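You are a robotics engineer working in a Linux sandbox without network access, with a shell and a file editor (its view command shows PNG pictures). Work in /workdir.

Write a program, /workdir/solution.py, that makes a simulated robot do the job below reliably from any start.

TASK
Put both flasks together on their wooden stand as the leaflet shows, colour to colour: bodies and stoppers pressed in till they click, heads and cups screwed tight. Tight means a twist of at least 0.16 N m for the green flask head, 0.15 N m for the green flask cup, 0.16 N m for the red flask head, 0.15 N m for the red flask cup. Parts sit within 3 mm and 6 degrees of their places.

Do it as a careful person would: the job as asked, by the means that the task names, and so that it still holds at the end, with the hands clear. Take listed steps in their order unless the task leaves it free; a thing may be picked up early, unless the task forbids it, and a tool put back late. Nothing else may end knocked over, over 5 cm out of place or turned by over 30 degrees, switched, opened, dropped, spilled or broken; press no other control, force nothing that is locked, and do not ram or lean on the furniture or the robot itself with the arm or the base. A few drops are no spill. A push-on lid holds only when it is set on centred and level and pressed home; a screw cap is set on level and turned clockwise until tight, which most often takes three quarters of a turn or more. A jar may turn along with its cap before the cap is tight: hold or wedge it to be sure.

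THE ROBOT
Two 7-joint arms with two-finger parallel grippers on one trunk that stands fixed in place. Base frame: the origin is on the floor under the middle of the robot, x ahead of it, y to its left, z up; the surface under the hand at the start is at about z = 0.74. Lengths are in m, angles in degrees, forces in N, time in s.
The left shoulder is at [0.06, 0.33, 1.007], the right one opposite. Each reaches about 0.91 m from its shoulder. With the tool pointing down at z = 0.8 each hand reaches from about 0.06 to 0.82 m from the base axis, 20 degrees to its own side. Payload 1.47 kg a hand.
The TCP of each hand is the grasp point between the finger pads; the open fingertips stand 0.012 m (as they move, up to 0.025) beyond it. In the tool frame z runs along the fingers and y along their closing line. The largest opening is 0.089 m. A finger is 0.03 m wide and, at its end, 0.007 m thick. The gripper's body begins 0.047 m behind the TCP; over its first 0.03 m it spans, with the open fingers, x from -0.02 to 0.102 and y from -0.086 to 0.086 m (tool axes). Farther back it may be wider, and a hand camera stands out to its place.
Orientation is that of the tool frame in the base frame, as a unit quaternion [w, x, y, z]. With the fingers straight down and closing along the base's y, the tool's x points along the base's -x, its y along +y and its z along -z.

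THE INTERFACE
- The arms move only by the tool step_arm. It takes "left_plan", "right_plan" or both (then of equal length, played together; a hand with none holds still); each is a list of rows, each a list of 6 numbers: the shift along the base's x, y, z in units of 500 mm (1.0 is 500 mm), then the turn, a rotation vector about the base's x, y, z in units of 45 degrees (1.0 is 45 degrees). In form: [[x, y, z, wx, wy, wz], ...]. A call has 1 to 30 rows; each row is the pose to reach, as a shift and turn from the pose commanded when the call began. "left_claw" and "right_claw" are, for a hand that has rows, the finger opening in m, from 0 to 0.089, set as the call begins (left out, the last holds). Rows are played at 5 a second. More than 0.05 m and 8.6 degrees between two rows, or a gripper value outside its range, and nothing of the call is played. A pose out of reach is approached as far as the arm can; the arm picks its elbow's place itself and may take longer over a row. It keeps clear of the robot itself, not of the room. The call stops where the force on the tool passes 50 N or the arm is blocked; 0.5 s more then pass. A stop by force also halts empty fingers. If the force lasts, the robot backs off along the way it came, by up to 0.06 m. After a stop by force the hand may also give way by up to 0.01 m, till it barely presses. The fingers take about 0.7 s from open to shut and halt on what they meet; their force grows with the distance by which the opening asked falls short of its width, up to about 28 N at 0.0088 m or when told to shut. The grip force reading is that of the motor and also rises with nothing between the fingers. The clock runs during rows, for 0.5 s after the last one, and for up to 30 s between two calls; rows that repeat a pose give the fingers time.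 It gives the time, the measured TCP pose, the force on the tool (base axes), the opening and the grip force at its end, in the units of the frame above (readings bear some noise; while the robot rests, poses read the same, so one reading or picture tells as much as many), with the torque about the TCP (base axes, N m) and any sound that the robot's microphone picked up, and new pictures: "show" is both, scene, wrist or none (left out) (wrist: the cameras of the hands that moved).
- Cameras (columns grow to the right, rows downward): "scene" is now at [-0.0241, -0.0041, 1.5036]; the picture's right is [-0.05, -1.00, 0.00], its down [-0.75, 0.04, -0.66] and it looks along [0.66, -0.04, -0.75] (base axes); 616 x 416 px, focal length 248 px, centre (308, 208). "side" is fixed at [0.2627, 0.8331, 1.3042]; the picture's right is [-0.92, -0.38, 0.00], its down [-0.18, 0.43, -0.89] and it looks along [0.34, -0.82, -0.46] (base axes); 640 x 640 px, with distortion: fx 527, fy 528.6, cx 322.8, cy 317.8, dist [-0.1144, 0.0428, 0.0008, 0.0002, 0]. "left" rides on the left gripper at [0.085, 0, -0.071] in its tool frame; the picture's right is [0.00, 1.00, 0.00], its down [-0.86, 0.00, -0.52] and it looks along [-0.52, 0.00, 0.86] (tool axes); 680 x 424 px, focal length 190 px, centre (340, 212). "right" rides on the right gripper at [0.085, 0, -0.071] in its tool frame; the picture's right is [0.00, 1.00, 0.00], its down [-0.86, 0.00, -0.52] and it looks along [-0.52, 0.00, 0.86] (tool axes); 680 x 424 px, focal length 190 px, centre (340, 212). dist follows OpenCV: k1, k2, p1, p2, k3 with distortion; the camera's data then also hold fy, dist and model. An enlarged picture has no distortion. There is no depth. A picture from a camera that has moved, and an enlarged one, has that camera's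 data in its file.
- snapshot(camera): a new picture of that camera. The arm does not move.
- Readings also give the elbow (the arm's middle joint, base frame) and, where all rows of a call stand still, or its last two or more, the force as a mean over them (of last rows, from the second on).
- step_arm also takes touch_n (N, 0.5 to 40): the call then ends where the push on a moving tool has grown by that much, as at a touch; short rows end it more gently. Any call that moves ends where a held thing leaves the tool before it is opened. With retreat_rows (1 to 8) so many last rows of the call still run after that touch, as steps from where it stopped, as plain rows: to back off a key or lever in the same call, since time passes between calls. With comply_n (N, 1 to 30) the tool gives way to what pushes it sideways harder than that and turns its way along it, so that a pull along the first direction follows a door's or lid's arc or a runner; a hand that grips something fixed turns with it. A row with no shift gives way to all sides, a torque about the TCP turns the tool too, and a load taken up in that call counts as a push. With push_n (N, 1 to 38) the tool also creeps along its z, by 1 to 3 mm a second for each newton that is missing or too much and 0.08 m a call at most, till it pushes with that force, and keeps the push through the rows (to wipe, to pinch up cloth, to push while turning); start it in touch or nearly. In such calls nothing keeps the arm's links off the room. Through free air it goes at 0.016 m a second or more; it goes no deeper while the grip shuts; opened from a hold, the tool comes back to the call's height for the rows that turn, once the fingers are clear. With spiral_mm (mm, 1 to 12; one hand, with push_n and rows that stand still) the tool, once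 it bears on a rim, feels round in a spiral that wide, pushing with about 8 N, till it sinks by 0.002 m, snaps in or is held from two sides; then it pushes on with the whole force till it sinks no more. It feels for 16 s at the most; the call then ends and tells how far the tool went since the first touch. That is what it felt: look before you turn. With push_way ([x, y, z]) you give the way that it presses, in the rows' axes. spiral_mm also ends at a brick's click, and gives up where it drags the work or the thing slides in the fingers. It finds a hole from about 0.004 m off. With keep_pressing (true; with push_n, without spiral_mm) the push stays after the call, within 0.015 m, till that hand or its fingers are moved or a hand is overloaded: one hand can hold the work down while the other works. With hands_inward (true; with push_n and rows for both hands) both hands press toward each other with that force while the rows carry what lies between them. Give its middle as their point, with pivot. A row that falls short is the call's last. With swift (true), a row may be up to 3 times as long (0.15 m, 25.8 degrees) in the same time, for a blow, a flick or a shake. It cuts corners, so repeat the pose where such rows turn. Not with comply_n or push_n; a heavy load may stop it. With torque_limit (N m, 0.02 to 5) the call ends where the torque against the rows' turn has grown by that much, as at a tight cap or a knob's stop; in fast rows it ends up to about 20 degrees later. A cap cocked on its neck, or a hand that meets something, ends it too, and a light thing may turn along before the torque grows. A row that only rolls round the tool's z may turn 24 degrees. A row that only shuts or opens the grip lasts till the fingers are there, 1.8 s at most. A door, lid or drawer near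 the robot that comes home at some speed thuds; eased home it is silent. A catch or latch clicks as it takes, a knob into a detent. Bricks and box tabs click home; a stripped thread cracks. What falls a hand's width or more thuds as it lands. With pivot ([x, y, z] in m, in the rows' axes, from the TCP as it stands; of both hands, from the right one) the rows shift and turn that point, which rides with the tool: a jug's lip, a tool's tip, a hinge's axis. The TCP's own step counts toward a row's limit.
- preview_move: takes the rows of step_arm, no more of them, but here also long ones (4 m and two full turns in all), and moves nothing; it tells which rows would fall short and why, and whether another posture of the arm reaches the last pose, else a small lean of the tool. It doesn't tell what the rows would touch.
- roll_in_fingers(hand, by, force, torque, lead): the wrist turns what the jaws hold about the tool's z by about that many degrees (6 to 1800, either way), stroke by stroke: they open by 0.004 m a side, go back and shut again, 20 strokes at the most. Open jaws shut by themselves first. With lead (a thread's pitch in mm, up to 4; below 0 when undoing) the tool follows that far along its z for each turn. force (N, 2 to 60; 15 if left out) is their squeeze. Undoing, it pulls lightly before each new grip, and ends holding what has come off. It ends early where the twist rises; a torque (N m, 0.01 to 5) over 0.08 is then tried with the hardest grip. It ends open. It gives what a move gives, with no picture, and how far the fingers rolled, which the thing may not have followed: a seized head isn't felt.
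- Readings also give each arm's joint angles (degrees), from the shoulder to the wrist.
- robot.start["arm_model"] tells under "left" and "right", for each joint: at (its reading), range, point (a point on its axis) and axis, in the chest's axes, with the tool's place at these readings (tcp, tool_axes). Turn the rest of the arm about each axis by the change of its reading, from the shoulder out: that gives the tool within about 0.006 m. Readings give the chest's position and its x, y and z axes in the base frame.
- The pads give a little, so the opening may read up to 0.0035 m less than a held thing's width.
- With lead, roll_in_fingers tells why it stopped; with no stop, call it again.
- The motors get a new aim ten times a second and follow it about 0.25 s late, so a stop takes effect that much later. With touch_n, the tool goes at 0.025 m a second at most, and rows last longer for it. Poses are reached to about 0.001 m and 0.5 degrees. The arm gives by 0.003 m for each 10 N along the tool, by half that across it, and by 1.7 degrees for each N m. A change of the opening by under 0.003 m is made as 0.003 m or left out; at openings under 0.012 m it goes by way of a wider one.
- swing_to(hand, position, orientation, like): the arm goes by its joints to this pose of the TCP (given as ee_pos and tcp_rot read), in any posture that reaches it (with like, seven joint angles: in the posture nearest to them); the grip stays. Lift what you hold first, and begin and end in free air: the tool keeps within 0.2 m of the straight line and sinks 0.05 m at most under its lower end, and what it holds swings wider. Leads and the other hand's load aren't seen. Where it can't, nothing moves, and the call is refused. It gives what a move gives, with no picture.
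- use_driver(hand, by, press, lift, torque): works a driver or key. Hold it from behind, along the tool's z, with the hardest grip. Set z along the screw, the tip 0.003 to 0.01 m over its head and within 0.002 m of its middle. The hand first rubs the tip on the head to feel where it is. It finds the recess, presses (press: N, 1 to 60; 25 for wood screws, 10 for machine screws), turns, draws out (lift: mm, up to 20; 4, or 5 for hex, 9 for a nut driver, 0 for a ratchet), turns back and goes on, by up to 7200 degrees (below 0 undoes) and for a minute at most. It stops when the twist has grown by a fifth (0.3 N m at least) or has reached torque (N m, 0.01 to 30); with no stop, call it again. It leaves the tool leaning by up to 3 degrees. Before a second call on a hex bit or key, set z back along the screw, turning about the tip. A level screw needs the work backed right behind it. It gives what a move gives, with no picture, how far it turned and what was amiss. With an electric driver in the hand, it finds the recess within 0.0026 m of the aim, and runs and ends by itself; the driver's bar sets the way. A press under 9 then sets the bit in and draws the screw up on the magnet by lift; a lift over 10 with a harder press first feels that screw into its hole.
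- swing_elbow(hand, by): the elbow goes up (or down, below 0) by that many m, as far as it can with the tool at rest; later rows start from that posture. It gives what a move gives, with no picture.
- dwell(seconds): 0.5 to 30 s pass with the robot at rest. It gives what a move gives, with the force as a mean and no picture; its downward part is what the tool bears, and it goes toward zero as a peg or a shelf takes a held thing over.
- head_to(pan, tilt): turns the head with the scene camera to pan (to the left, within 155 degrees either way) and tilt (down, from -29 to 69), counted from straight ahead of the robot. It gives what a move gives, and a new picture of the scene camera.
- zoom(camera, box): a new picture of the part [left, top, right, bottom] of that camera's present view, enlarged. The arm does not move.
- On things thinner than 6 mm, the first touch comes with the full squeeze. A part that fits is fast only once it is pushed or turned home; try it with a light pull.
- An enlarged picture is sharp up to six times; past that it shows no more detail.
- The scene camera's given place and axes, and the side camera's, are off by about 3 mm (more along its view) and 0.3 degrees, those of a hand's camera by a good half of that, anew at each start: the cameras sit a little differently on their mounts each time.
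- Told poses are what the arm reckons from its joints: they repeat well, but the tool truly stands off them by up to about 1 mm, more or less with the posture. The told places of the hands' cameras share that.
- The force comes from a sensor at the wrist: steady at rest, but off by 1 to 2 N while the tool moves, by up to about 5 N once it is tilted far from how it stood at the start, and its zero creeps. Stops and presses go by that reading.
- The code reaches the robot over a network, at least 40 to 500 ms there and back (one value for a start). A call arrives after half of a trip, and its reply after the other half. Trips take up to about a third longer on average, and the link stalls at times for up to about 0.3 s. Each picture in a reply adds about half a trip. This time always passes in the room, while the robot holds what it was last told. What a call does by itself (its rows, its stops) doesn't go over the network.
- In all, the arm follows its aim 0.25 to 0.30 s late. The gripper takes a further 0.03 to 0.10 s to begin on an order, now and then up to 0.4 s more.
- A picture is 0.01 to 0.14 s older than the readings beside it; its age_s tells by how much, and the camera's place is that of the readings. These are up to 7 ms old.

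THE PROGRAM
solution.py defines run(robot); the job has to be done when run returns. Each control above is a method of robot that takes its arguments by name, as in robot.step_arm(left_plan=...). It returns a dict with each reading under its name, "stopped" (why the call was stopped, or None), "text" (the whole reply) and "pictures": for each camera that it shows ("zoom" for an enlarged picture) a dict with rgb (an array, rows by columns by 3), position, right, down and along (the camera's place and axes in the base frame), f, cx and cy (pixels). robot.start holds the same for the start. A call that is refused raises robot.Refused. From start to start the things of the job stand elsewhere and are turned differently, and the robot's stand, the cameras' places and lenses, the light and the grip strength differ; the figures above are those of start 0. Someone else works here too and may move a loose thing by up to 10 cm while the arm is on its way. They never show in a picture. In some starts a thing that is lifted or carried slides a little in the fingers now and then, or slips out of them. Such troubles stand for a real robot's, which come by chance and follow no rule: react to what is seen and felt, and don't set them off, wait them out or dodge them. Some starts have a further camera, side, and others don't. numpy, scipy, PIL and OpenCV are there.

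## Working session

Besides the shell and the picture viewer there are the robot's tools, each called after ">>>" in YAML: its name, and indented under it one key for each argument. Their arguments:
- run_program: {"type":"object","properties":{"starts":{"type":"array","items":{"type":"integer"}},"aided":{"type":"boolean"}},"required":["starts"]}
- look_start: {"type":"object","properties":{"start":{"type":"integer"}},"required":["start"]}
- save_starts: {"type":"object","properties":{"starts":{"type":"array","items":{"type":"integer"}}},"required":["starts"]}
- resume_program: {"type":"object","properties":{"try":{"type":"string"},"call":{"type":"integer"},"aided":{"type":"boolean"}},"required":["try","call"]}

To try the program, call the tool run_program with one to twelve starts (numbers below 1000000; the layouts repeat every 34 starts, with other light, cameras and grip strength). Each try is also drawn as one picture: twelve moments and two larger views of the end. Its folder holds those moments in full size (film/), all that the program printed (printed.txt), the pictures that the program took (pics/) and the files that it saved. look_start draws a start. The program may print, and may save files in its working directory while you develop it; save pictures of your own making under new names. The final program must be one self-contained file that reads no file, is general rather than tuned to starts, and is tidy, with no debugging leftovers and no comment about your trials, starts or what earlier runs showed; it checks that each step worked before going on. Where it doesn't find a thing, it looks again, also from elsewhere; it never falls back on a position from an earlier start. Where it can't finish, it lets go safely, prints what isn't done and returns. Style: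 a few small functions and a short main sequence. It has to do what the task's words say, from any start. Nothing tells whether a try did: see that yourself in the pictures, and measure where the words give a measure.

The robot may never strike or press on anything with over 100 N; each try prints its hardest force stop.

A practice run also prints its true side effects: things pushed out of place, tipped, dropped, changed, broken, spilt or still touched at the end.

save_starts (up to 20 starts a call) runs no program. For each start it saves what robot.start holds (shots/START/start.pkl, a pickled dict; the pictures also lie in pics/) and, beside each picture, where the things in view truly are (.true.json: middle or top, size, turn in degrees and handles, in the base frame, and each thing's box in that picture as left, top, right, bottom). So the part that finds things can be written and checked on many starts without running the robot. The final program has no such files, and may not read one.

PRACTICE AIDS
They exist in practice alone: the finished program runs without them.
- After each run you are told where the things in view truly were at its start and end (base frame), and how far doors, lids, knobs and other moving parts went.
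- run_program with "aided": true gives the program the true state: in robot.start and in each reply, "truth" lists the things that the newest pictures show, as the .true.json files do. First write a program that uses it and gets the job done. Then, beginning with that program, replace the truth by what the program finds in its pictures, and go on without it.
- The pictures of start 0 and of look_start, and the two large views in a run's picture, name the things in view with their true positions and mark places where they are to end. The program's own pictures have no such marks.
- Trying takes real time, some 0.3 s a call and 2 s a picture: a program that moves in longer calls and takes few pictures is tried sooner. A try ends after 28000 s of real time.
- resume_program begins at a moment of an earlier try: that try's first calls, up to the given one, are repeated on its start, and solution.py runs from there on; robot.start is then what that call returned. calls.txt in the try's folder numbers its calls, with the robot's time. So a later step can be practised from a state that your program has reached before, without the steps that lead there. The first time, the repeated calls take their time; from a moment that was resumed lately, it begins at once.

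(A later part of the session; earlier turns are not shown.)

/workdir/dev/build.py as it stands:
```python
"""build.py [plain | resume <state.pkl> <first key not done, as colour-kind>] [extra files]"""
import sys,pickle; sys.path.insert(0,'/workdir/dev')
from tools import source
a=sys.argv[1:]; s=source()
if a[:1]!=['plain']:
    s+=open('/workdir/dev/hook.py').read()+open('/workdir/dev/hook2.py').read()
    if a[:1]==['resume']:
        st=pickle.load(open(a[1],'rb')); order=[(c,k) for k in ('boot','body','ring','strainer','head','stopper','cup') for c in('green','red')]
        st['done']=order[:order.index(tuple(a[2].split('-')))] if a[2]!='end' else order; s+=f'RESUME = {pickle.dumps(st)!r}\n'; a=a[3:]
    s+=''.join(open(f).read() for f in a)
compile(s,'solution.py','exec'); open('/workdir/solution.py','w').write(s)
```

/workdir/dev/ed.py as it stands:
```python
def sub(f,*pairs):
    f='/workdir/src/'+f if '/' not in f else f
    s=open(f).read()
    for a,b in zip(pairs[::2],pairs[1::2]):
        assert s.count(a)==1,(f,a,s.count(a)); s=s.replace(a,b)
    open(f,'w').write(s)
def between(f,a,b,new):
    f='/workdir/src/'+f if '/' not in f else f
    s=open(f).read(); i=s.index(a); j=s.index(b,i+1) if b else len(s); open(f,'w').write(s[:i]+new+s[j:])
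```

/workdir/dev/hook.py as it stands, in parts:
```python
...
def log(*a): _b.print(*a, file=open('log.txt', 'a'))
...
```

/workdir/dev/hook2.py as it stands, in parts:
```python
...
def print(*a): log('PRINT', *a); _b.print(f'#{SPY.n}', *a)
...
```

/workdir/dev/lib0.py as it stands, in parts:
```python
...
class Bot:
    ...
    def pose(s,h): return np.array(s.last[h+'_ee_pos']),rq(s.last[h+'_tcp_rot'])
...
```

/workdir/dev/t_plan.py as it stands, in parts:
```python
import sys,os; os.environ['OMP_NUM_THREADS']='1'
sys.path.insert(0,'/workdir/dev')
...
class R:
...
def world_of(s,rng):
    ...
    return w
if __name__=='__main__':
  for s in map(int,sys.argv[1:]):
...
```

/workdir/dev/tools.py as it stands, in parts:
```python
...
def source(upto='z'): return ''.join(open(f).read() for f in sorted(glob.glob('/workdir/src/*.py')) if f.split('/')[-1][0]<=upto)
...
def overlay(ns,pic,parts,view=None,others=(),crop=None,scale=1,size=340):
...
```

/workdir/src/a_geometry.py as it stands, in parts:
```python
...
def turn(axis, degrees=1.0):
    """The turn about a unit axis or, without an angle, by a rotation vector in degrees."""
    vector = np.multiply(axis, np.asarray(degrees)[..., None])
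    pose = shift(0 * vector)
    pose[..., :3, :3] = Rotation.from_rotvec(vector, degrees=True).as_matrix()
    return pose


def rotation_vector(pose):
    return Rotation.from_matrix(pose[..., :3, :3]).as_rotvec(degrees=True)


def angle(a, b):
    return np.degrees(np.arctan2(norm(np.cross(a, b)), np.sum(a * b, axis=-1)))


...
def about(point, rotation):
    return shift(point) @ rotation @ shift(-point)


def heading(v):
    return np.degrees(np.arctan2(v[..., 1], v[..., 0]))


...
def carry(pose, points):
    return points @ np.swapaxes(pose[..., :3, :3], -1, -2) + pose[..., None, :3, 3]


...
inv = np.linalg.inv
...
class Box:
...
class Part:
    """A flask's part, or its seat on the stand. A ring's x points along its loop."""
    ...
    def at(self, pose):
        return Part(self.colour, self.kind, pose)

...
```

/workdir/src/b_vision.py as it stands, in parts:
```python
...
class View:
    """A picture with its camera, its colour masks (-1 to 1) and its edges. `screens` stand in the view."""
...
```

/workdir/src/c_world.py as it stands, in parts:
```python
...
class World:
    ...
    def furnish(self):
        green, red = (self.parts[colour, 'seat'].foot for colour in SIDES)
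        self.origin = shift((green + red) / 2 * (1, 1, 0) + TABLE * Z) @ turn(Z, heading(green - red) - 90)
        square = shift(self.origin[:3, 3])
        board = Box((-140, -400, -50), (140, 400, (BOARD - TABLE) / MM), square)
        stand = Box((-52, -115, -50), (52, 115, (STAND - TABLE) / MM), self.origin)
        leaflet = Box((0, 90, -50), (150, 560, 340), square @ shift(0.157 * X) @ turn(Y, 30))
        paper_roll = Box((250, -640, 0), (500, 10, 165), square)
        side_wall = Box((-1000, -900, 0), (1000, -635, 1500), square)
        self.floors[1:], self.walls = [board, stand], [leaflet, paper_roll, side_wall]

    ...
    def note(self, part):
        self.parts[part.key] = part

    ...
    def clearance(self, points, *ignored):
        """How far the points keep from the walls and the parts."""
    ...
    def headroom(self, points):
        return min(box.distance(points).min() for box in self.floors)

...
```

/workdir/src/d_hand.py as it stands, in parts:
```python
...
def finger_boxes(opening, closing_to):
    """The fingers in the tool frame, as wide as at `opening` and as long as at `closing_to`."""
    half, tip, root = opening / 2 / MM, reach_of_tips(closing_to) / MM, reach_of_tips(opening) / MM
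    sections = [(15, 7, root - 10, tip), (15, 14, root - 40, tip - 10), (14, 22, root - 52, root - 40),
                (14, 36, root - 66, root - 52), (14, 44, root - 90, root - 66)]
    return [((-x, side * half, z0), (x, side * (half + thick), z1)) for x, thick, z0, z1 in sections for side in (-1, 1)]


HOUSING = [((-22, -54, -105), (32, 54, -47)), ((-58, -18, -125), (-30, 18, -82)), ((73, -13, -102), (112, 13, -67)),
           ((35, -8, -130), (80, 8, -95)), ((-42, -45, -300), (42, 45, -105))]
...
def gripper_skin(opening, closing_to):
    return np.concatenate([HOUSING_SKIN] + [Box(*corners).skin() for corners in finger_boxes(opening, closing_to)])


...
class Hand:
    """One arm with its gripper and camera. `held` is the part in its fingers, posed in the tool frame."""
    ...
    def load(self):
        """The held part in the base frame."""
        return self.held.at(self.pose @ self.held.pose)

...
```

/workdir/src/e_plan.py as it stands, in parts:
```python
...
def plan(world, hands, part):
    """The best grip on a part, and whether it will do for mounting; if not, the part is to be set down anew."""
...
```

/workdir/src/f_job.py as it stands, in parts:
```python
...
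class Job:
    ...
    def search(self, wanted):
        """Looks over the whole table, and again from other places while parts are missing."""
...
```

View /tmp/o.png

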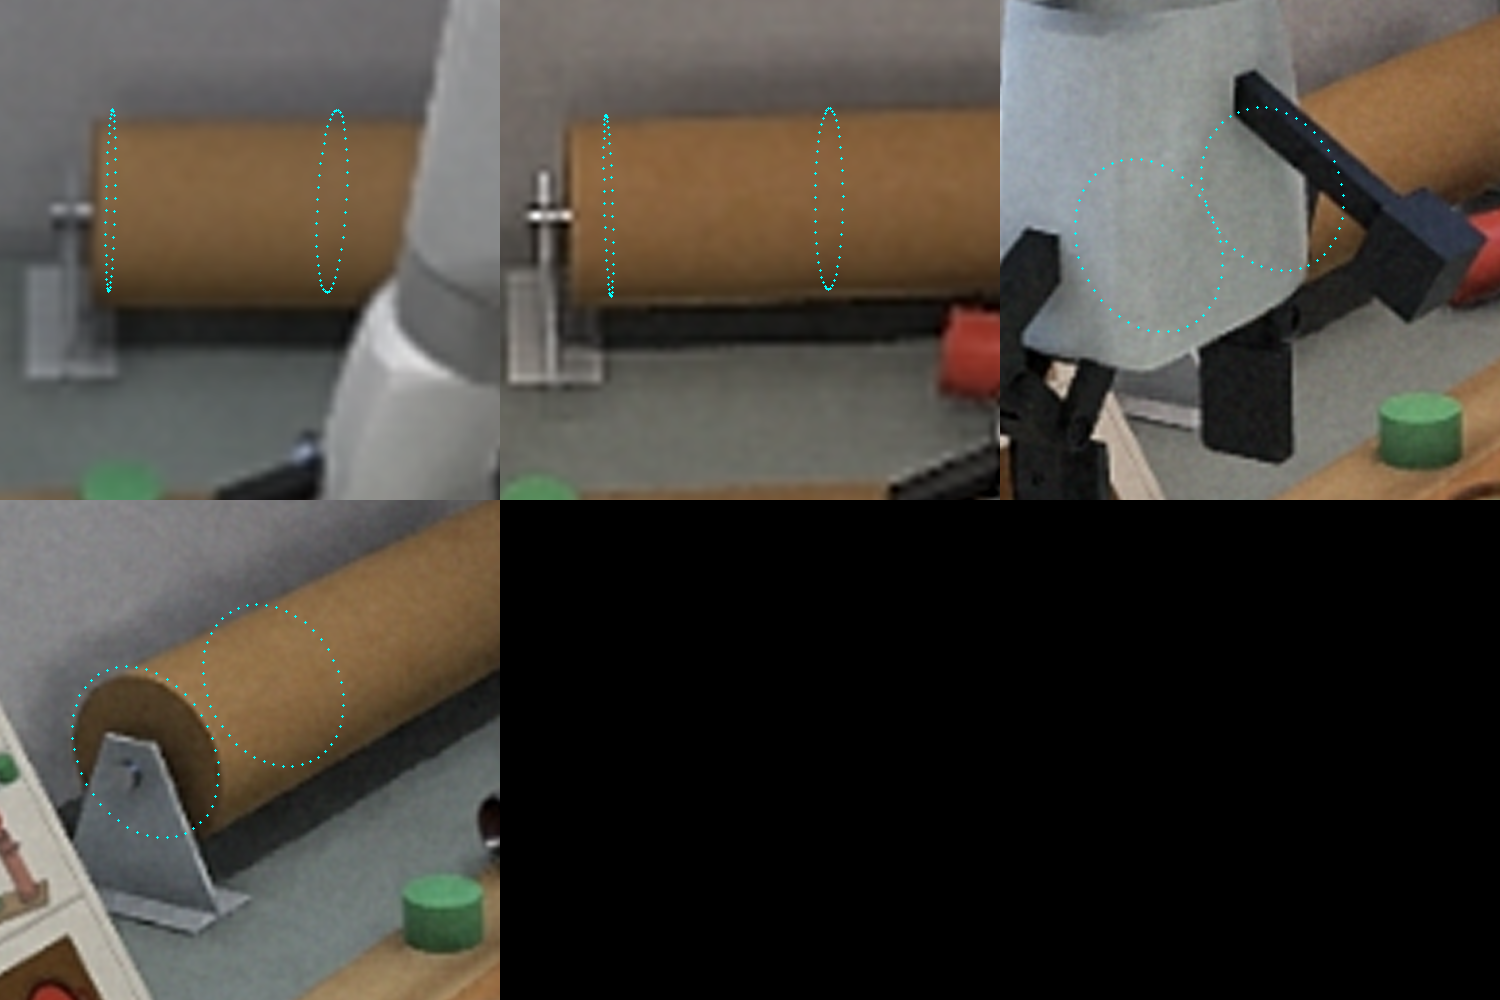

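```bash
cd /workdir; python3 - <<'E'
import sys
sys.path.insert(0,'dev')
from ed import *
sub('c_world.py','Box((250, -640, 0), (500, 10, 165), square)','Box((258, -640, 0), (500, 10, 150), square)')
E
sed -i 's/p=w.parts\[.red.,.body.\]; /p=w.parts["red","body"]; p=p.at(about(p.middle,turn(Z,180))@p.pose); w.note(p); /' /tmp/r.py; cat > /tmp/r.py <<'E'
import sys; sys.path.insert(0,'/workdir/dev')
from t_plan import *
s=28; rng=np.random.default_rng(s); w=world_of(s,rng); r=R(pickle.load(open(f'shots/{s}/start.pkl','rb'))); h=Hand(r,'right')
p=w.parts['red','body']; p=p.at(about(p.middle,turn(Z,-106-heading(p.axis)))@p.pose); w.note(p)
g,d=plan(w,[h],p); sk=carry(g.pose,gripper_skin(g.opening,g.width)); print(round(g.cost),g.pitch,round(angle(g.pose[:3,2],-Z)),g.opening, w.headroom(sk)*1e3,w.clearance(sk,p)*1e3)
E
python3 /tmp/r.py; python3 dev/build.py
```

```text
210 45 52 0.07200000000000001 1.519579167977403 9.892895181594419
```

>>> run_program:
  starts: [0,9]
  aided: true

```text
start 0: the program ran to its end; ended at 884 s after 461 calls; force stops 0; side effects: none; picture: runs/020_start0/film.png
truly, at the start (base frame, m): green flask boot middle [0.475, 0.119, 0.759], turned -178.0 degrees; green carry ring middle [0.474, -0.177, 0.753], turned -163.0 degrees; small tea strainer middle [0.59, -0.255, 0.771], turned -94.0 degrees; red flask boot middle [0.549, -0.356, 0.759], turned -126.0 degrees; red carry ring middle [0.463, 0.245, 0.754], turned -3.0 degrees; large tea strainer middle [0.676, 0.391, 0.762], turned -140.0 degrees; green flask body middle [0.631, 0.175, 0.773], turned -76.0 degrees; green flask head middle [0.682, 0.271, 0.768], turned -123.0 degrees; green spout stopper middle [0.61, 0.09, 0.758], turned 104.0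 degrees; green flask cup middle [0.676, -0.482, 0.764], turned 57.0 degrees; red flask body middle [0.7, -0.092, 0.82], turned -4.0 degrees; red flask head middle [0.706, -0.179, 0.768], turned -25.0 degrees; red spout stopper middle [0.706, -0.289, 0.758], turned 31.0 degrees; red flask cup middle [0.718, 0.097, 0.764], turned 119.0 degrees; flask stand middle [0.603, -0.09, 0.758], turned -90.0 degrees; flask kit board middle [0.603, -0.09, 0.747], turned -90.0 degrees
truly, at the end (base frame, m): green flask boot middle [0.603, -0.029, 0.771], turned 179.0 degrees; green carry ring middle [0.603, -0.02, 0.869], turned 93.0 degrees; small tea strainer middle [0.603, -0.03, 0.875], turned 13.0 degrees; red flask boot middle [0.604, -0.149, 0.771], turned -137.0 degrees; red carry ring middle [0.603, -0.157, 0.887], turned -91.0 degrees; large tea strainer middle [0.604, -0.149, 0.893], turned -174.0 degrees; green flask body middle [0.603, -0.029, 0.826], turned -18.0 degrees; green flask head middle [0.682, 0.271, 0.768], turned -123.0 degrees; green spout stopper middle [0.61, 0.09, 0.758], turned 104.0 degrees; green flask cup middle [0.676, -0.482, 0.764], turned 57.0 degrees; red flask body middle [0.604, -0.149, 0.835], turned 16.0 degrees; red flask head middle [0.604, -0.149, 0.912], turned -6.0 degrees; red spout stopper middle [0.604, -0.149, 0.932], turned 47.0 degrees; red flask cup middle [0.604, -0.149, 0.935], turned 83.0 degrees
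#217 green strainer: it is not in its place
#238 green strainer: it is not in its place
#269 green strainer: it is not in its place
#290 green strainer: it is not in its place
#316 green strainer: it is not in its place
#461 Not done: green strainer, green head, green stopper, green cup
end t884 calls 461

start 9: the program ran to its end; ended at 655 s after 332 calls; force stops 0; side effects: none; picture: runs/020_start9/film.png
truly, at the start (base frame, m): green flask boot middle [0.468, 0.203, 0.759], turned 176.0 degrees; green carry ring middle [0.387, -0.149, 0.744], turned 118.0 degrees; small tea strainer middle [0.627, -0.382, 0.757], turned -175.0 degrees; red flask boot middle [0.456, 0.001, 0.757], turned -98.0 degrees; red carry ring middle [0.555, 0.315, 0.753], turned -161.0 degrees; large tea strainer middle [0.715, 0.172, 0.771], turned -67.0 degrees; green flask body middle [0.726, 0.252, 0.773], turned -162.0 degrees; green flask head middle [0.68, 0.45, 0.768], turned -13.0 degrees; green spout stopper middle [0.63, 0.36, 0.758], turned -161.0 degrees; green flask cup middle [0.741, -0.13, 0.764], turned -144.0 degrees; red flask body middle [0.717, -0.03, 0.776], turned 165.0 degrees; red flask head middle [0.742, -0.245, 0.768], turned 108.0 degrees; red spout stopper middle [0.717, -0.313, 0.758], turned 30.0 degrees; red flask cup middle [0.634, 0.224, 0.764], turned 147.0 degrees; flask stand middle [0.603, 0.06, 0.758], turned -90.0 degrees; flask kit board middle [0.603, 0.06, 0.747], turned -90.0 degrees
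truly, at the end (base frame, m): green flask boot middle [0.603, 0.12, 0.771], turned 155.0 degrees; green carry ring middle [0.603, 0.129, 0.869], turned 90.0 degrees; small tea strainer middle [0.627, -0.382, 0.757], turned -175.0 degrees; red flask boot middle [0.602, 0.0, 0.771], turned -124.0 degrees; red carry ring middle [0.602, -0.008, 0.887], turned -91.0 degrees; large tea strainer middle [0.602, 0.0, 0.893], turned -93.0 degrees; green flask body middle [0.603, 0.12, 0.826], turned -12.0 degrees; green flask head middle [0.68, 0.45, 0.768], turned -13.0 degrees; green spout stopper middle [0.63, 0.36, 0.758], turned -161.0 degrees; green flask cup middle [0.741, -0.13, 0.764], turned -144.0 degrees; red flask body middle [0.602, 0.0, 0.835], turned 115.0 degrees; red flask head middle [0.602, 0.0, 0.912], turned 118.0 degrees; red spout stopper middle [0.602, 0.0, 0.932], turned 70.0 degrees; red flask cup middle [0.602, 0.0, 0.935], turned 113.0 degrees
#211 green strainer: there is no clear way for the right hand
#212 green strainer: there is no clear way for the right hand
#213 green strainer: there is no clear way for the right hand
#214 green strainer: there is no clear way for the right hand
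#215 green strainer: there is no clear way for the right hand
#332 Not done: green strainer, green head, green stopper, green cup
end t655 calls 332
```

```bash
cd /workdir; grep -v "^    #" runs/020_start0/log.txt | cut -c1-170 | sed -n '8,200p' | grep -v "^  \(pick\|set_in\|check\)" | awk 'NR<=68 || /red|PRINT/' | head -130
```

```text
   #18 locate green seat 2.15 moved [-1.2 -1.5 -5.4] [601.1 -29.9 759.1] t0.0
   #21 locate red seat 2.10 moved [-0.3 -2.   1.8] [ 602.1 -149.   766.3] t0.1
   #23 locate red seat 2.10 moved [ 0.9 -1.9  2.3] [ 603.3 -148.9  766.8] t0.0
   #25 locate red seat 2.12 moved [ 0.4 -1.   1.9] [ 602.8 -147.9  766.4] t0.1
   #27 locate red seat 2.07 moved [ 0.8 -1.8  2.4] [ 603.1 -148.7  766.9] t0.0
   #29 locate red seat 2.13 moved [ 1.  -1.9  1.8] [ 603.4 -148.8  766.3] t0.0
  search (after #30, t61)
   identify 20 views; missing
     green boot [475.9 119.8 759. ] t0.0 ERR [0.9 0.8 0. ] t0
     red boot [ 549.1 -354.1  759. ] t0.1 ERR [0.1 1.9 0. ] t0
     green body [631.5 176.7 773.6] t89.5 ERR [0.5 1.7 0.6] t90
     red body [700.9 -91.2 820.1] t0.1 ERR [0.9 0.8 0.1] t0
     green ring [ 483.2 -173.9  753.5] t0.0 y-163 ERR [1.1 0.6 0.5] t0 y-163.0
     red ring [455.8 246.  751.3] t15.0 y-3 ERR [ 1.3  0.5 -2.7] t15 y-3.0
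     green strainer [ 591.6 -252.5  771. ] t0.2 ERR [1.6 2.5 0. ] t0
     red strainer [676.  391.8 762.1] t0.2 ERR [-0.   0.8  0.1] t0
     green head [682.5 272.1 768. ] t0.1 ERR [0.5 1.1 0. ] t0
     red head [ 706.9 -177.9  768. ] t0.1 ERR [0.9 1.1 0. ] t0
     green stopper [610.7  91.4 758. ] t0.0 ERR [0.7 1.4 0. ] t0
     red stopper [ 706.4 -287.1  758. ] t0.0 ERR [0.4 1.9 0. ] t0
     green cup [ 677.  -480.6  764.1] t0.2 ERR [1.  1.4 0.1] t0
     red cup [718.5  97.9 764.6] t1.2 ERR [0.5 0.9 0.6] t0
  mount green boot (after #60, t82)
   plan left direct=True cost 1 pitch 0 tilt 0 yaw 0 gap 9 roomy=True 0.4s
   #63 inspect green boot [167.5 117.7  94.2  86.2  82.6] moved [ 0.  -0.3 -0. ] [475.9 119.5 759. ] t0.0 ERR [0.9 0.5 0. ] t0
   plan left direct=True cost 1 pitch 0 tilt 0 yaw 0 gap 9 roomy=True 0.2s
   #69 locate green boot 1.47 moved [-0.8  0.2 -0.3] [603.3 -30.  789.2] t0.4 ERR [ 0.3 -0.  -0.8] t0
   #70 locate green seat 1.41 moved [-0.3  0.  -0. ] [603.4 -29.6 764. ] t0.0
   #75 locate green boot 1.56 moved [ 0.2 -0.3 -0. ] [603.6 -29.9 770.5] t0.1 ERR [ 0.6  0.1 -0.5] t0
  mount red boot (after #76, t136)
   plan right direct=True cost 0 pitch 0 tilt 0 yaw 0 gap 9 roomy=True 0.3s
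   #79 inspect red boot [169.1  98.   93.2  88.1  66.6] moved [-0.8 -0.5 -0. ] [ 548.3 -354.6  759. ] t0.0 ERR [-0.7  1.4  0. ] t0
   plan right direct=True cost 0 pitch 0 tilt 0 yaw 0 gap 9 roomy=True 0.2s
   #85 locate red boot 1.46 moved [0.4 1.8 0.6] [ 602.7 -146.4  790.8] t0.4 ERR [-0.3  1.6  0.8] t0
   #86 locate red seat 1.43 moved [-0.7  0.2  0. ] [ 602.3 -148.2  764.9] t0.0
   #91 locate red boot 1.54 moved [ 0.6 -0.1  0.3] [ 603.  -148.2  771.7] t0.1 ERR [-0.   1.8  0.7] t0
  mount green body (after #92, t160)
   plan right direct=False cost 67 pitch 45 tilt 44 yaw 90 gap 9 roomy=True 0.5s
   #95 inspect green body [100.5  61.6  36.4] moved [12.   0.5 -0.3] [643.5 177.2 773.2] t90.3 ERR [-0.5  2.2  0.2] t90
   plan right direct=False cost 60 pitch 45 tilt 45 yaw 90 gap 9 roomy=True 0.2s
  put_down right (after #99, t172)
   #103 locate green body 0.80 moved [-1.7  1.3  2.3] [299.7   1.6 828.8] t0.9 ERR [-1.3  1.6  0.8] t0
   plan right direct=True cost 5 pitch 0 tilt 0 yaw 15 gap 9 roomy=True 0.6s
   #111 inspect green body [104.3] moved [ 1.3  0.  -0.4] [304.1  -0.6 802. ] t0.1 ERR [-0.9  1.4  0. ] t0
   plan right direct=True cost 3 pitch 0 tilt 0 yaw 15 gap 9 roomy=True 0.2s
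   #117 locate green body 1.13 moved [0.3 1.  1.2] [603.7 -28.  856. ] t0.6 ERR [-0.3  2.   1. ] t1
   #118 locate green boot 1.06 moved [-1.1  0.7  0.2] [602.2 -28.9 770.7] t0.1 ERR [-0.8  1.1 -0.3] t0
  press right green body (after #121, t207)
   #123 locate green body 1.07 moved [-0.3  0.3  1.5] [601.9 -28.5 828.1] t0.2 ERR [-0.1  1.5  1.1] t0
   #134 locate green body 1.05 moved [-0.3  0.9  1.7] [602.  -28.  826.8] t0.2 ERR [-1.   2.   0.8] t0
  mount red body (after #135, t224)
   plan right direct=True cost 17 pitch 0 tilt 0 yaw -0 gap 9 roomy=True 0.4s
   #138 inspect red body [93.8] moved [-1.7  0.9 -0.1] [699.2 -90.3 820. ] t0.0 ERR [-0.8  1.7  0. ] t0
   plan right direct=True cost 17 pitch 0 tilt 0 yaw -0 gap 9 roomy=True 0.2s
   #144 locate red body 1.11 moved [1.  1.4 1.2] [ 602.8 -145.8  865.4] t0.7 ERR [-0.2  2.2  0.4] t1
   #145 locate red boot 1.35 moved [0.8 0.2 0.1] [ 603.2 -148.   771.5] t0.0 ERR [-0.8  2.   0.5] t0
  press right red body (after #148, t242)
   #150 locate red body 1.05 moved [-0.5 -0.3  0.7] [ 602.7 -148.3  837.1] t0.2 ERR [-0.3  1.7  1.1] t0
   #161 locate red body 1.03 moved [0.1 0.9 0.8] [ 603.3 -147.1  835.8] t0.2 ERR [-0.7  1.9  0.8] t0
  mount green ring (after #162, t259)
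   plan right direct=True cost 5 pitch 0 tilt 0 yaw 37 gap 9 roomy=True 0.4s
   #165 inspect green ring [108.3 107.7  83.6  52.3] moved [-2.   0.3  0. ] [ 481.2 -173.6  753.5] t0.0 y-163 ERR [-0.9  0.9  0.5] t0 y-163.0
   plan right direct=True cost 1 pitch 0 tilt 0 yaw 37 gap 9 roomy=True 0.2s
   #172 locate green ring 0.94 moved [-0.6  1.6  0.9] [602.1 -26.9 904.1] t0.1 y90 ERR [-0.   1.6  1.1] t0 y91.0
   #173 locate green body 0.81 moved [0.2 0.9 0.9] [602.5 -28.  826. ] t0.2 ERR [-0.5  2.   0. ] t0
   #179 locate green ring 0.73 moved [-0.3 -0.6  1.4] [602.3 -28.7 869. ] t0.1 y90 ERR [-0.7  1.8  0. ] t0 y90.0
  mount red ring (after #180, t294)
   plan right direct=True cost 21 pitch 0 tilt 15 yaw -3 gap 9 roomy=True 0.4s
   #183 inspect red ring [108.7  73.4  52.4  51.2] moved [-1.7  0.9 -0.1] [454.1 246.8 751.3] t14.9 y-3 ERR [-0.4  1.4 -2.7] t15 y-3.0
   #190 locate red ring 0.97 moved [-0.  -0.5  0.7] [ 603.2 -149.1  923.3] t0.2 y-90 ERR [-0.1  1.4  0.3] t0 y-92.0
   #191 locate red body 0.61 moved [0.1 0.6 0.6] [ 603.3 -147.4  835.5] t0.0 ERR [-0.7  1.6  0.5] t0
   #196 locate red ring 0.75 moved [0.3 0.4 0.6] [ 603.5 -147.1  887.1] t0.4 y-90 ERR [-0.8  1.4  0.1] t0 y-92.0
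PRINT green strainer: it is not in its place
PRINT green strainer: it is not in its place
PRINT green strainer: it is not in its place
PRINT green strainer: it is not in its place
PRINT green strainer: it is not in its place
  mount red strainer (after #317, t524)
   #320 inspect red strainer [144.8  39.2  38.   32.1] moved [ 0.  -0.9 -0. ] [676. 391. 762.] t0.1 ERR [-0. -0.  0.] t0
   #327 locate red strainer 1.25 moved [ 0.7 -0.3  0.5] [403.1  -0.1 787.4] t0.5 ERR [ 1.1 -0.1  0.4] t0
   #335 inspect red strainer [143.4  38.   37.6  33.5] moved [-2.2  2.4 -0.5] [400.9   2.8 762. ] t0.1 ERR [-1.1  1.8  0. ] t0
   #341 locate red strainer 1.29 moved [0.3 1.9 1.4] [ 603.7 -145.2  941.6] t0.2 ERR [-0.3  1.8  1.6] t0
   #342 locate red body 0.96 moved [0.  0.3 0.1] [ 603.3 -147.1  835.1] t0.3 ERR [-0.7  1.9  0.1] t0
   #347 locate red strainer 1.69 moved [-0.   0.2  2.1] [ 603.5 -146.9  895. ] t0.1 ERR [0.5 2.1 2. ] t0
  mount red head (after #348, t581)
   #351 inspect red head [119.9 118.8 117.8  64.6  38.2] moved [-1.7  0.6 -0. ] [ 705.2 -177.3  768. ] t0.0 ERR [-0.8  1.7  0. ] t0
   #357 locate red head 1.27 moved [0.5 1.7 0.8] [ 603.5 -144.7  947.2] t0.2 ERR [-0.5  1.3  1.2] t0
   #358 locate red body 0.73 moved [-0.5 -0.2  0.1] [ 603.1 -147.2  835.1] t0.2 ERR [-0.9  1.8  0.1] t0
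  screw red head (after #361, t601)
   #366 locate red body 0.76 moved [ 1.5 -2.2 -0.5] [ 604.8 -149.4  834.5] t0.1 ERR [ 1.8  0.6 -0.5] t0
```

```bash
cd /workdir; cat > dev/lg.py <<'E'
"""lg.py run first last [-c] : log lines between two call numbers; -c with the calls"""
import sys,re
f,a,b=sys.argv[1],int(sys.argv[2]),int(sys.argv[3]); n=0
for l in open(f'/workdir/runs/{f}/log.txt'):
    m=re.search(r'#(\d+)',l); n=int(m.group(1)) if m else n
    if a<=n<=b and ('-c' in sys.argv or not l.startswith('    #') or 'STOP' in l and 'touch' not in l or 'REFUSED' in l):
        l=re.sub(r'\s+',' ',l).replace('[ ','[').replace(' ]',']').replace('step_ ','').replace('green ','g ').replace('red ','r ')
        if '-j' not in sys.argv: l=re.sub(r' J \[[^\]]*\]','',l)
        print(l[:230])
E
python3 dev/lg.py 020_start0 197 240; echo; python3 dev/lg.py 020_start0 121 134 -c; echo; python3 dev/lg.py 020_start0 358 461 -c -j | head -48; echo;  python3 dev/lg.py 020_start9 203 213 -c
```

```text
 mount g strainer (after #197, t324) 
 pick g strainer (after #197, t324) 
 plan right direct=True cost 7 pitch 0 tilt 0 yaw 45 gap 9 roomy=True 0.3s 
 #200 inspect g strainer [142. 34. 30.8 29.7] moved [-2.3 -1.1 -0.] [589.3 -253.6 771.] t0.0 ERR [-0.7 1.4 0.] t0 
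 plan right direct=True cost 2 pitch 0 tilt 0 yaw 45 gap 9 roomy=True 0.3s 
 set_in right (after #204, t334) 
 #206 locate g strainer 1.17 moved [-0.9 1. 2.2] [601.4 -26.7 922.6] t2.4 ERR [-0.6 1.3 0.6] t2 
 #207 locate g body 0.97 moved [0.6 -0.1 0.4] [603.1 -28.2 825.5] t0.3 ERR [-0.9 1.8 -0.5] t0 
 check right g strainer (after #210, t344) 
 #212 locate g strainer 1.63 moved [0.4 0.7 3.1] [603.8 -27.4 877.3] t0.2 ERR [-0.2 2.6 2.3] t0 
 #214 locate g strainer 1.57 moved [-0.1 1.4 2.9] [603.3 -26.7 877.1] t0.2 ERR [-0.7 3.3 2.1] t0 
 #217 locate g strainer 1.53 moved [0.7 -0.3 2.9] [604.1 -28.4 877.1] t0.5 ERR [0.1 1.6 2.1] t0 
PRINT g strainer: it is not in its place 
 mount g strainer (after #218, t360) 
 pick g strainer (after #218, t360) 
 plan right direct=True cost 10 pitch 0 tilt 1 yaw 0 gap 9 roomy=True 0.5s 
 #221 locate g strainer 1.60 moved [0. 0.3 0.6] [604.1 -28. 877.7] t0.5 ERR [0.1 2. 2.7] t0 
 #221 inspect g strainer [160.3 154.4] moved [0. 0.3 0.6] [604.1 -28. 877.7] t0.5 ERR [0.1 2. 2.7] t0 
 plan right direct=True cost 11 pitch 0 tilt 1 yaw 0 gap 9 roomy=True 0.3s 
 set_in right (after #225, t371) 
 #227 locate g strainer 1.29 moved [-0.2 2. -0.6] [603.5 -26.6 920.4] t0.6 ERR [0.5 2.4 2.4] t1 
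 #228 locate g body 0.98 moved [-0.5 0.4 0.3] [602.9 -27.7 825.5] t0.3 ERR [-1.1 1.3 -0.5] t0 
 check right g strainer (after #231, t380) 
 #233 locate g strainer 1.64 moved [0.8 0.6 3.1] [604. -27. 877.3] t0.1 ERR [0. 3. 2.3] t0 
 #235 locate g strainer 1.58 moved [-0.2 0.7 3.4] [603.1 -26.9 877.5] t0.2 ERR [-0.9 3.1 2.5] t0 
 #238 locate g strainer 1.57 moved [0.9 -0.8 3.3] [604.1 -28.5 877.4] t0.5 ERR [0.1 1.5 2.4] t0 
PRINT g strainer: it is not in its place 
 mount g strainer (after #239, t395) 
 pick g strainer (after #239, t395) 
 plan right direct=True cost 10 pitch 0 tilt 0 yaw 0 gap 9 roomy=True 0.5s 

 #121 t207 r plan=1 claw=0.0561 [602.4 -31. 890.9] F [-0.1 0.1 0.3] Tz -0.01 w 56.3 
 press right g body (after #121, t207) 
 #122 t209 r plan=4 claw=0.06 [601.9 -29.5 939.7] F [-0.2 0.1 0.3] Tz 0.00 w 60.5 
 #123 locate g body 1.07 moved [-0.3 0.3 1.5] [601.9 -28.5 828.1] t0.2 ERR [-0.1 1.5 1.1] t0 
 #124 t210 r plan=2 claw=0.0272 [602.4 -27.9 924.9] F [-0.1 0.1 0.3] Tz 0.00 w 27.2 
 #125 t212 r plan=2 touch_n=4 [602.8 -28.7 914.5] F [-0.2 -0.2 0.8] Tz 0.01 w 27.2 STOP stopped in row 2 (right hand): the force on the tool changed 
 #126 t213 r plan=1 [602.4 -28.5 914.4] F [0.1 -0.3 4.2] Tz 0.01 w 27.2 
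 #127 t214 r plan=1 [602.5 -28.2 914.4] F [-0.1 -0.5 7.8] Tz 0.00 w 27.2 
 #128 t214 r plan=1 [603. -28.2 914.3] F [-0.6 -0.4 11.3] Tz 0.01 w 27.5 
 #129 t215 r plan=1 [602.4 -27.8 914.3] F [-0.2 -0.9 14.3] Tz -0.01 w 27.5 
 #130 t216 r plan=1 [602.8 -27.9 914.1] F [-0.7 -0.5 17.5] Tz -0.01 w 28.2 
 #131 t218 r plan=1 [602.3 -28.6 913.4] F [0.3 -0.5 17.2] Tz 0.01 w 22.7 heard: snap 
 #132 t219 r plan=2 [601.8 -28.9 914.1] F [0. 0.2 0.3] Tz 0.00 w 26.9 STOP stopped in row 2 (right hand): the held thing left the tool; 
 check right g body (after #132, t219) 
 #133 t220 r plan=4 claw=0.07 [602.7 -28.8 935.7] F [0. -0.1 0.] Tz 0.00 w 70.1 
 #134 locate g body 1.05 moved [-0.3 0.9 1.7] [602. -28. 826.8] t0.2 ERR [-1. 2. 0.8] t0 

 #358 locate r body 0.73 moved [-0.5 -0.2 0.1] [603.1 -147.2 835.1] t0.2 ERR [-0.9 1.8 0.1] t0 
 #359 t598 r plan=2 [603.4 -148.8 949.5] F [-0.7 0.7 0.] Tz -0.01 w 54.1 J [61 30 -54 92 26 70 -16] 
 #360 t600 r plan=2 touch_n=4 [602.5 -149.7 929.1] F [-0.4 0.4 0.4] Tz -0.01 w 54.1 J [61 30 -53 96 26 66 -17] STOP stopped in row 2 (right hand): the force on the tool changed 
 #361 t601 r plan=1 claw=0.0721 [602.5 -150. 929.1] F [-0.7 0.6 0.2] Tz 0.00 w 72.0 J [61 31 -53 95 26 67 -17] 
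 screw r head (after #361, t601) 
 #362 t605 r plan=13 [330.7 -419.4 1030.] F [-0.5 0.4 0.1] Tz 0.00 w 72.0 J [43 -56 -40 138 -32 91 17] 
 #363 t606 l plan=1 claw=0.089 [329.7 419.9 1030.] F [0.3 0.6 -0.5] Tz 0.00 w 89.0 J [18 -45 -26 140 -18 82 1] 
 #364 t610 swing l [499.2 2.3 1020.3] F [-0.5 0.2 -0.3] Tz -0.07 w 89.0 J [50 -2 1 142 -131 61 152] 
 #365 t612 l plan=7 [519.1 -131.8 834.3] F [0. 0.3 -0.8] Tz -0.10 w 89.0 J [60 43 1 112 -127 75 160] 
 #366 locate r body 0.76 moved [1.5 -2.2 -0.5] [604.8 -149.4 834.5] t0.1 ERR [1.8 0.6 -0.5] t0 
 #367 t617 l plan=3 touch_n=5 [598.8 -148.1 835.2] F [-0.1 0.3 -0.4] Tz -0.10 w 89.0 J [56 50 -2 98 -131 66 158] 
 #368 t619 l plan=1 claw=0.0 [599.2 -147.9 835.4] F [-0.3 0.1 -0.7] Tz -0.09 w 53.8 J [55 50 -2 98 -131 66 158] 
 #369 t622 r plan=10 claw=0.06 [603.3 -147.2 987.8] F [-0.7 0.4 0.1] Tz 0.00 w 60.2 J [62 30 -57 87 25 77 -16] 
 #370 locate r head 1.08 moved [-0.1 0.3 0.6] [603.1 -146.9 918.4] t0.1 ERR [-0.9 2.1 0.4] t0 
 #371 t623 r plan=2 claw=0.07 [602.9 -146.7 972.1] F [-0.5 0.5 0.] Tz -0.01 w 70.1 J [62 30 -56 89 26 74 -16] 
 #372 t626 r plan=2 touch_n=5 [603.1 -147.5 933.1] F [-0.6 0.5 0.1] Tz -0.01 w 70.1 J [62 33 -56 93 28 70 -18] 
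 #373 t675 roll_ r by=900 force=15 torque=0.25 lead=3 [603.6 -149. 928.6] F [-0.6 0.6 0.1] Tz -0.01 w 67.8 J [50 26 -38 94 18 66 107] STOP the twist at the wrist rose to the torque asked for fingers rolled: 669.0 
 check right r head (after #373, t675) 
 #374 t680 r plan=20 claw=0.07 [603.3 -147. 988.6] F [-0.5 0.6 0.] Tz 0.00 w 70.7 J [35 20 -21 88 8 72 2] 
 #375 t682 r plan=4 claw=0.07 [603.4 -147.8 979.5] F [-0.4 0.6 0.1] Tz 0.00 w 70.7 J [37 21 -22 89 8 72 -5] 
 #376 locate r head 1.03 moved [-0.3 0. 0.6] [603. -147.2 912.5] t0.2 ERR [-1. 1.8 0.5] t0 
 #377 t685 r plan=10 [329.6 -420. 1029.3] F [-0.4 0.6 0.] Tz -0.01 w 70.7 J [20 -45 -27 139 -20 83 3] 
 #378 t686 l plan=1 claw=0.089 [599.1 -147.9 835.4] F [0. 0.1 -0.3] Tz -0.07 w 89.0 J [55 50 -2 98 -131 66 158] 
 #379 t688 l plan=3 [519.2 -132. 835.3] F [-0.2 0.2 -0.5] Tz -0.08 w 89.0 J [60 43 0 112 -127 75 160] 
 #380 t690 l plan=7 [499.6 2.7 1019.4] F [0. 0.2 -0.3] Tz -0.08 w 89.0 J [54 -2 -3 142 -132 62 152] 
 #381 t694 swing l [329.7 420.7 1029.6] F [0.6 0.4 -0.4] Tz 0.00 w 89.0 J [5 -41 -17 140 -11 80 -6] 
 mount r stopper (after #381, t694) 
 pick r stopper (after #381, t694) 
 #382 preview right every row is in reach 
 plan right direct=True cost 9 pitch 0 tilt 0 yaw -0 gap 9 roomy=True 0.2s 
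 #383 t698 r plan=11 claw=0.046 [705.6 -287.2 854.] F [-0.4 0.6 0.] Tz -0.01 w 46.1 J [22 44 -27 77 21 64 -7] 
 #384 inspect r stopper [119.7 84.2 77. 69.1 68.4] moved [-1.4 0.2 0.] [705. -286.9 758.] t0.0 ERR [-1. 2.1 0.] t0 
 #385 preview right every row is in reach 
 plan right direct=True cost 9 pitch 0 tilt 0 yaw 0 gap 9 roomy=True 0.2s 
 #386 t700 r plan=2 claw=0.046 [705.9 -287.3 852.6] F [-0.5 0.6 0.] Tz -0.01 w 46.1 J [22 45 -27 76 21 65 -7] 
 #387 t704 r plan=3 touch_n=5 [704.7 -287.1 782.5] F [-0.4 0.7 0.] Tz 0.00 w 46.1 J [21 49 -25 80 23 56 -8] 
 #388 t705 r plan=1 claw=0.0 [704.7 -287.2 782.6] F [-0.4 0.8 0.1] Tz 0.00 w 27.5 J [21 49 -25 80 23 56 -8] 
 set_in right (after #388, t705) 
 #389 t708 r plan=13 [602.9 -147.1 976.3] F [-0.4 0.6 -0.1] Tz 0.00 w 27.5 J [40 22 -26 90 10 71 -6] 
 #390 locate r stopper 0.84 moved [0.1 1.9 0.7] [603.2 -145. 952.4] t0.5 ERR [-0.8 2. 0.4] t1 
 #391 locate r head 1.05 moved [-0.4 -0.1 0.1] [602.9 -147.3 912.] t0.1 ERR [-1.1 1.7 -0.] t0 
 #392 t710 r plan=2 [603.2 -150.3 968.9] F [-0.6 0.6 -0.1] Tz 0.00 w 27.5 J [40 22 -26 91 10 70 -7] 
 #393 t712 r plan=2 touch_n=4 [602.7 -148.8 957.4] F [-0.6 0.6 0.6] Tz 0.00 w 27.5 J [40 22 -26 92 11 68 -7] STOP stopped in row 2 (right hand): the force on the tool changed 
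 #394 t713 r plan=1 claw=0.0455 [602.8 -148.8 957.3] F [-0.3 0.6 -0.2] Tz 0.00 w 45.1 J [40 22 -26 92 11 68 -7] 
 press right r stopper (after #394, t713) 
 #395 t715 r plan=6 claw=0.06 [603.2 -147.2 993.] F [-0.6 0.6 -0.1] Tz -0.01 w 60.5 J [40 21 -26 88 9 74 -6] 
 #396 locate r stopper 0.82 moved [0.3 0.3 0.5] [603.3 -147. 933.9] t0.2 ERR [-0.7 2. 0.9] t0 
 #397 t717 r plan=2 claw=0.017 [603.2 -147.2 977.9] F [-0.4 0.7 -0.1] Tz -0.02 w 17.3 J [40 21 -26 90 10 71 -6] 

 #203 locate r body 0.85 moved [1.7 0.5 0.9] [603.3 0.5 835.3] t0.2 ERR [0.3 0.5 0.3] t0 
 #204 t327 l plan=2 [603.3 0. 933.] F [-0.2 0. 0.] Tz -0.01 w 54.0 
 #205 t329 l plan=2 touch_n=4 [603.2 0.6 905.5] F [-0.3 -0.1 1.] Tz 0.00 w 54.0 STOP stopped in row 2 (left hand): the force on the tool changed 
 #206 t330 l plan=1 claw=0.072 [603.2 0.5 905.4] F [-0.1 0.1 0.4] Tz 0.00 w 72.0 
 check left r ring (after #206, t330) 
 #207 t335 l plan=20 claw=0.07 [603.5 0.9 945.8] F [-0.1 0.3 0.7] Tz -0.01 w 68.7 
 #208 t338 l plan=9 claw=0.07 [603.2 0.1 938.6] F [-0.3 0.1 0.5] Tz 0.00 w 68.7 
 #209 locate r ring 0.74 moved [-0. 0.6 1.] [603.4 1.3 886.9] t0.2 y-90 ERR [0.4 0.8 -0.1] t0 y-90.0 
 #210 t342 l plan=17 [329.5 420. 1030.] F [0. -0.3 0.4] Tz 0.01 w 68.7 
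 mount g strainer (after #210, t342) 
 pick g strainer (after #210, t342) 
 #211 preview right every row is in reach 
 plan right direct=False cost 57 pitch 60 tilt 25 yaw -90 gap 9 roomy=True 0.5s 
PRINT g strainer: there is no clear way for the right hand 
 mount g strainer (after #211, t342) 
 pick g strainer (after #211, t342) 
 #212 preview right every row is in reach 
 plan right direct=False cost 57 pitch 60 tilt 25 yaw -90 gap 9 roomy=True 0.5s 
PRINT g strainer: there is no clear way for the right hand 
 mount g strainer (after #212, t342) 
 pick g strainer (after #212, t342) 
 #213 preview right every row is in reach 
 plan right direct=False cost 57 pitch 60 tilt 25 yaw -90 gap 9 roomy=True 0.5s 
PRINT g strainer: there is no clear way for the right hand 
 mount g strainer (after #213, t342) 
 pick g strainer (after #213, t342) Exception ignored on flushing sys.stdout:
BrokenPipeError: [Errno 32] Broken pipe
```

```bash
cd /workdir; cat > dev/looks.py <<'E'
import sys,os; os.environ['OMP_NUM_THREADS']='1'
sys.path.insert(0,'/workdir/dev')
from tools import *
ns={}; exec(source('f'),ns); globals().update(ns)
def look(run,n,mount=None):
    d=pickle.load(open(f'/workdir/runs/{run}/look{n}.pkl','rb')); p=dict(d['pic']); p['rgb']=cv2.imdecode(p['rgb'],1)
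    v=View(p,d['mount'] if mount is None else mount,[Box(*c,d['pose']) for c in finger_boxes(d['width'],d['width'])+HOUSING[:1]]); v.picture=p
    others=[Part(*k,q) for k,q in d['parts'].items() if k!=d['key']]
    if d['held'] and d['held'][0]!=d['key']: others.append(Part(*d['held'][0],d['pose']@d['held'][1]))
    return d,v,Part(*d['key'],d['prior']),others
def numbers(run): return sorted(int(f.split('look')[-1][:-4]) for f in glob.glob(f'/workdir/runs/{run}/look*.pkl'))
def state(run,n=None):
    n=n or max(int(f.split('state')[-1][:-4]) for f in glob.glob(f'/workdir/runs/{run}/state*.pkl')); return pickle.load(open(f'/workdir/runs/{run}/state{n}.pkl','rb'))
def sheet(items,cols=4,size=380,plain=False):
    ims=[]
    for run,n in items:
        d,v,p,o=look(run,n); s=p.at(d['seen'] if d['seen'] is not None else d['prior'])
        for parts in ([[]] if plain else [])+[[s]]:
            im=overlay(ns,v.picture,parts,v,o,crop=(s.middle,ns['size'](s)*1.25),size=size); cv2.putText(im,f'{run[-7:]} #{n}',(3,14),0,.5,(255,255,0),1); ims.append(im)
    ims+=[0*ims[0]]*(-len(ims)%cols); cv2.imwrite('/tmp/o.png',np.vstack([np.hstack(ims[i:i+cols]) for i in range(0,len(ims),cols)])[...,::-1])
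if __name__=='__main__': sheet([(sys.argv[1],int(n)) for n in sys.argv[2:] if n!='-p'],plain='-p' in sys.argv)
E
cat > /tmp/r.py <<'E'
import sys; sys.path.insert(0,'/workdir/dev')
from looks import *
np.set_printoptions(precision=2)
for run in ('020_start0','020_start9'):
    for m in state(run)['mounts']: print(run,m[:3,3]*1e3,rotation_vector(m))
    for n in numbers(run):
        d=pickle.load(open(f'runs/{run}/look{n}.pkl','rb'))
        if d['held'] and d['held'][0]==d['key'] and d['seen'] is not None and not 238<n<317:
            p=Part(*d['key'],d['seen']); b=p.shape.bands[0]; c=p.foot+p.axis*(b[1]+b[2])/2
            cam=View(look(run,n)[1].picture).pose; raw=carry(cam@inv(d['mount'])@inv(cam),c[None])
            print(n,d['key'],'L' if np.allclose(d['mount'],state(run)['mounts'][0]) else 'R',carry(inv(d['pose']),c[None])[0]*1e3,'raw',carry(inv(d['pose']),raw)[0]*1e3)
d,v,p,o=look('020_start0',390); print((inv(d['pose'])@View(v.picture).pose)[:3]*[1,1,1,1e3])
E
python3 /tmp/r.py; python3 dev/looks.py 020_start0 212 206 390 396 -p
```

```text
020_start0 [-0.91 -0.1  -4.82] [ 0.09 -0.12 -0.02]
020_start0 [-0.36 -0.61  1.56] [-0.04 -0.04  0.05]
69 ('green', 'boot') L [-0.15 -0.12 16.65] raw [-2.86  1.03 20.6 ]
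85 ('red', 'boot') R [-0.49 -1.73 15.12] raw [-0.14 -1.26 13.54]
103 ('green', 'body') R [-25.96  -1.87 -13.76] raw [-25.63  -1.37 -15.32]
117 ('green', 'body') R [ 1.32 -1.84 12.81] raw [ 1.67 -1.37 11.22]
144 ('red', 'body') R [ 1.2  -1.84 12.41] raw [ 1.55 -1.37 10.83]
172 ('green', 'ring') R [-1.44 -0.21 17.77] raw [-1.08  0.27 16.19]
190 ('red', 'ring') R [ 0.45  0.06 17.16] raw [ 0.81  0.53 15.58]
206 ('green', 'strainer') R [ 0.08 -1.5  17.94] raw [ 0.43 -1.02 16.35]
227 ('green', 'strainer') R [ 0.87 -1.99 20.98] raw [ 1.23 -1.51 19.4 ]
327 ('red', 'strainer') L [ 0.81 -0.06 18.63] raw [-1.9   1.08 22.58]
341 ('red', 'strainer') R [ 1.39 -2.1  17.56] raw [ 1.74 -1.63 15.98]
357 ('red', 'head') R [ 1.01 -1.89 11.76] raw [ 1.36 -1.42 10.17]
390 ('red', 'stopper') R [ 0.96 -1.97 19.87] raw [ 1.32 -1.49 18.28]
419 ('red', 'cup') L [-1.05 -0.25 10.65] raw [-3.75  0.89 14.6 ]
433 ('red', 'cup') R [-0.46 -1.86 11.98] raw [-0.11 -1.39 10.4 ]
020_start9 [-0.56 -1.37 -0.93] [ 0.14  0.02 -0.01]
020_start9 [-0.31 -0.67 -1.35] [ 0.03 -0.08 -0.02]
67 ('green', 'boot') L [ 0.75 -0.74 16.75] raw [-1.12 -0.24 16.62]
83 ('red', 'boot') L [ 0.31 -0.64 15.41] raw [-1.55 -0.14 15.29]
101 ('green', 'body') L [-22.84  -0.31 -13.76] raw [-24.63   0.19 -13.94]
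115 ('green', 'body') L [-0.38 -0.75 12.97] raw [-2.24 -0.25 12.84]
143 ('red', 'body') L [28.42 -0.24 -0.62] raw [26.6   0.28 -0.68]
158 ('red', 'body') R [ 0.17 -0.61 12.87] raw [-1.15 -0.15 13.64]
185 ('green', 'ring') L [ 0.24 -0.36 18.08] raw [-1.63  0.14 17.96]
202 ('red', 'ring') L [ 0.32  0.21 17.57] raw [-1.55  0.71 17.45]
224 ('red', 'strainer') L [ 0.17 -0.49 19.09] raw [-1.7   0.01 18.97]
[[  0.    -0.86  -0.52  85.02]
 [  1.     0.    -0.    -1.58]
 [  0.    -0.52   0.86 -71.77]]
```

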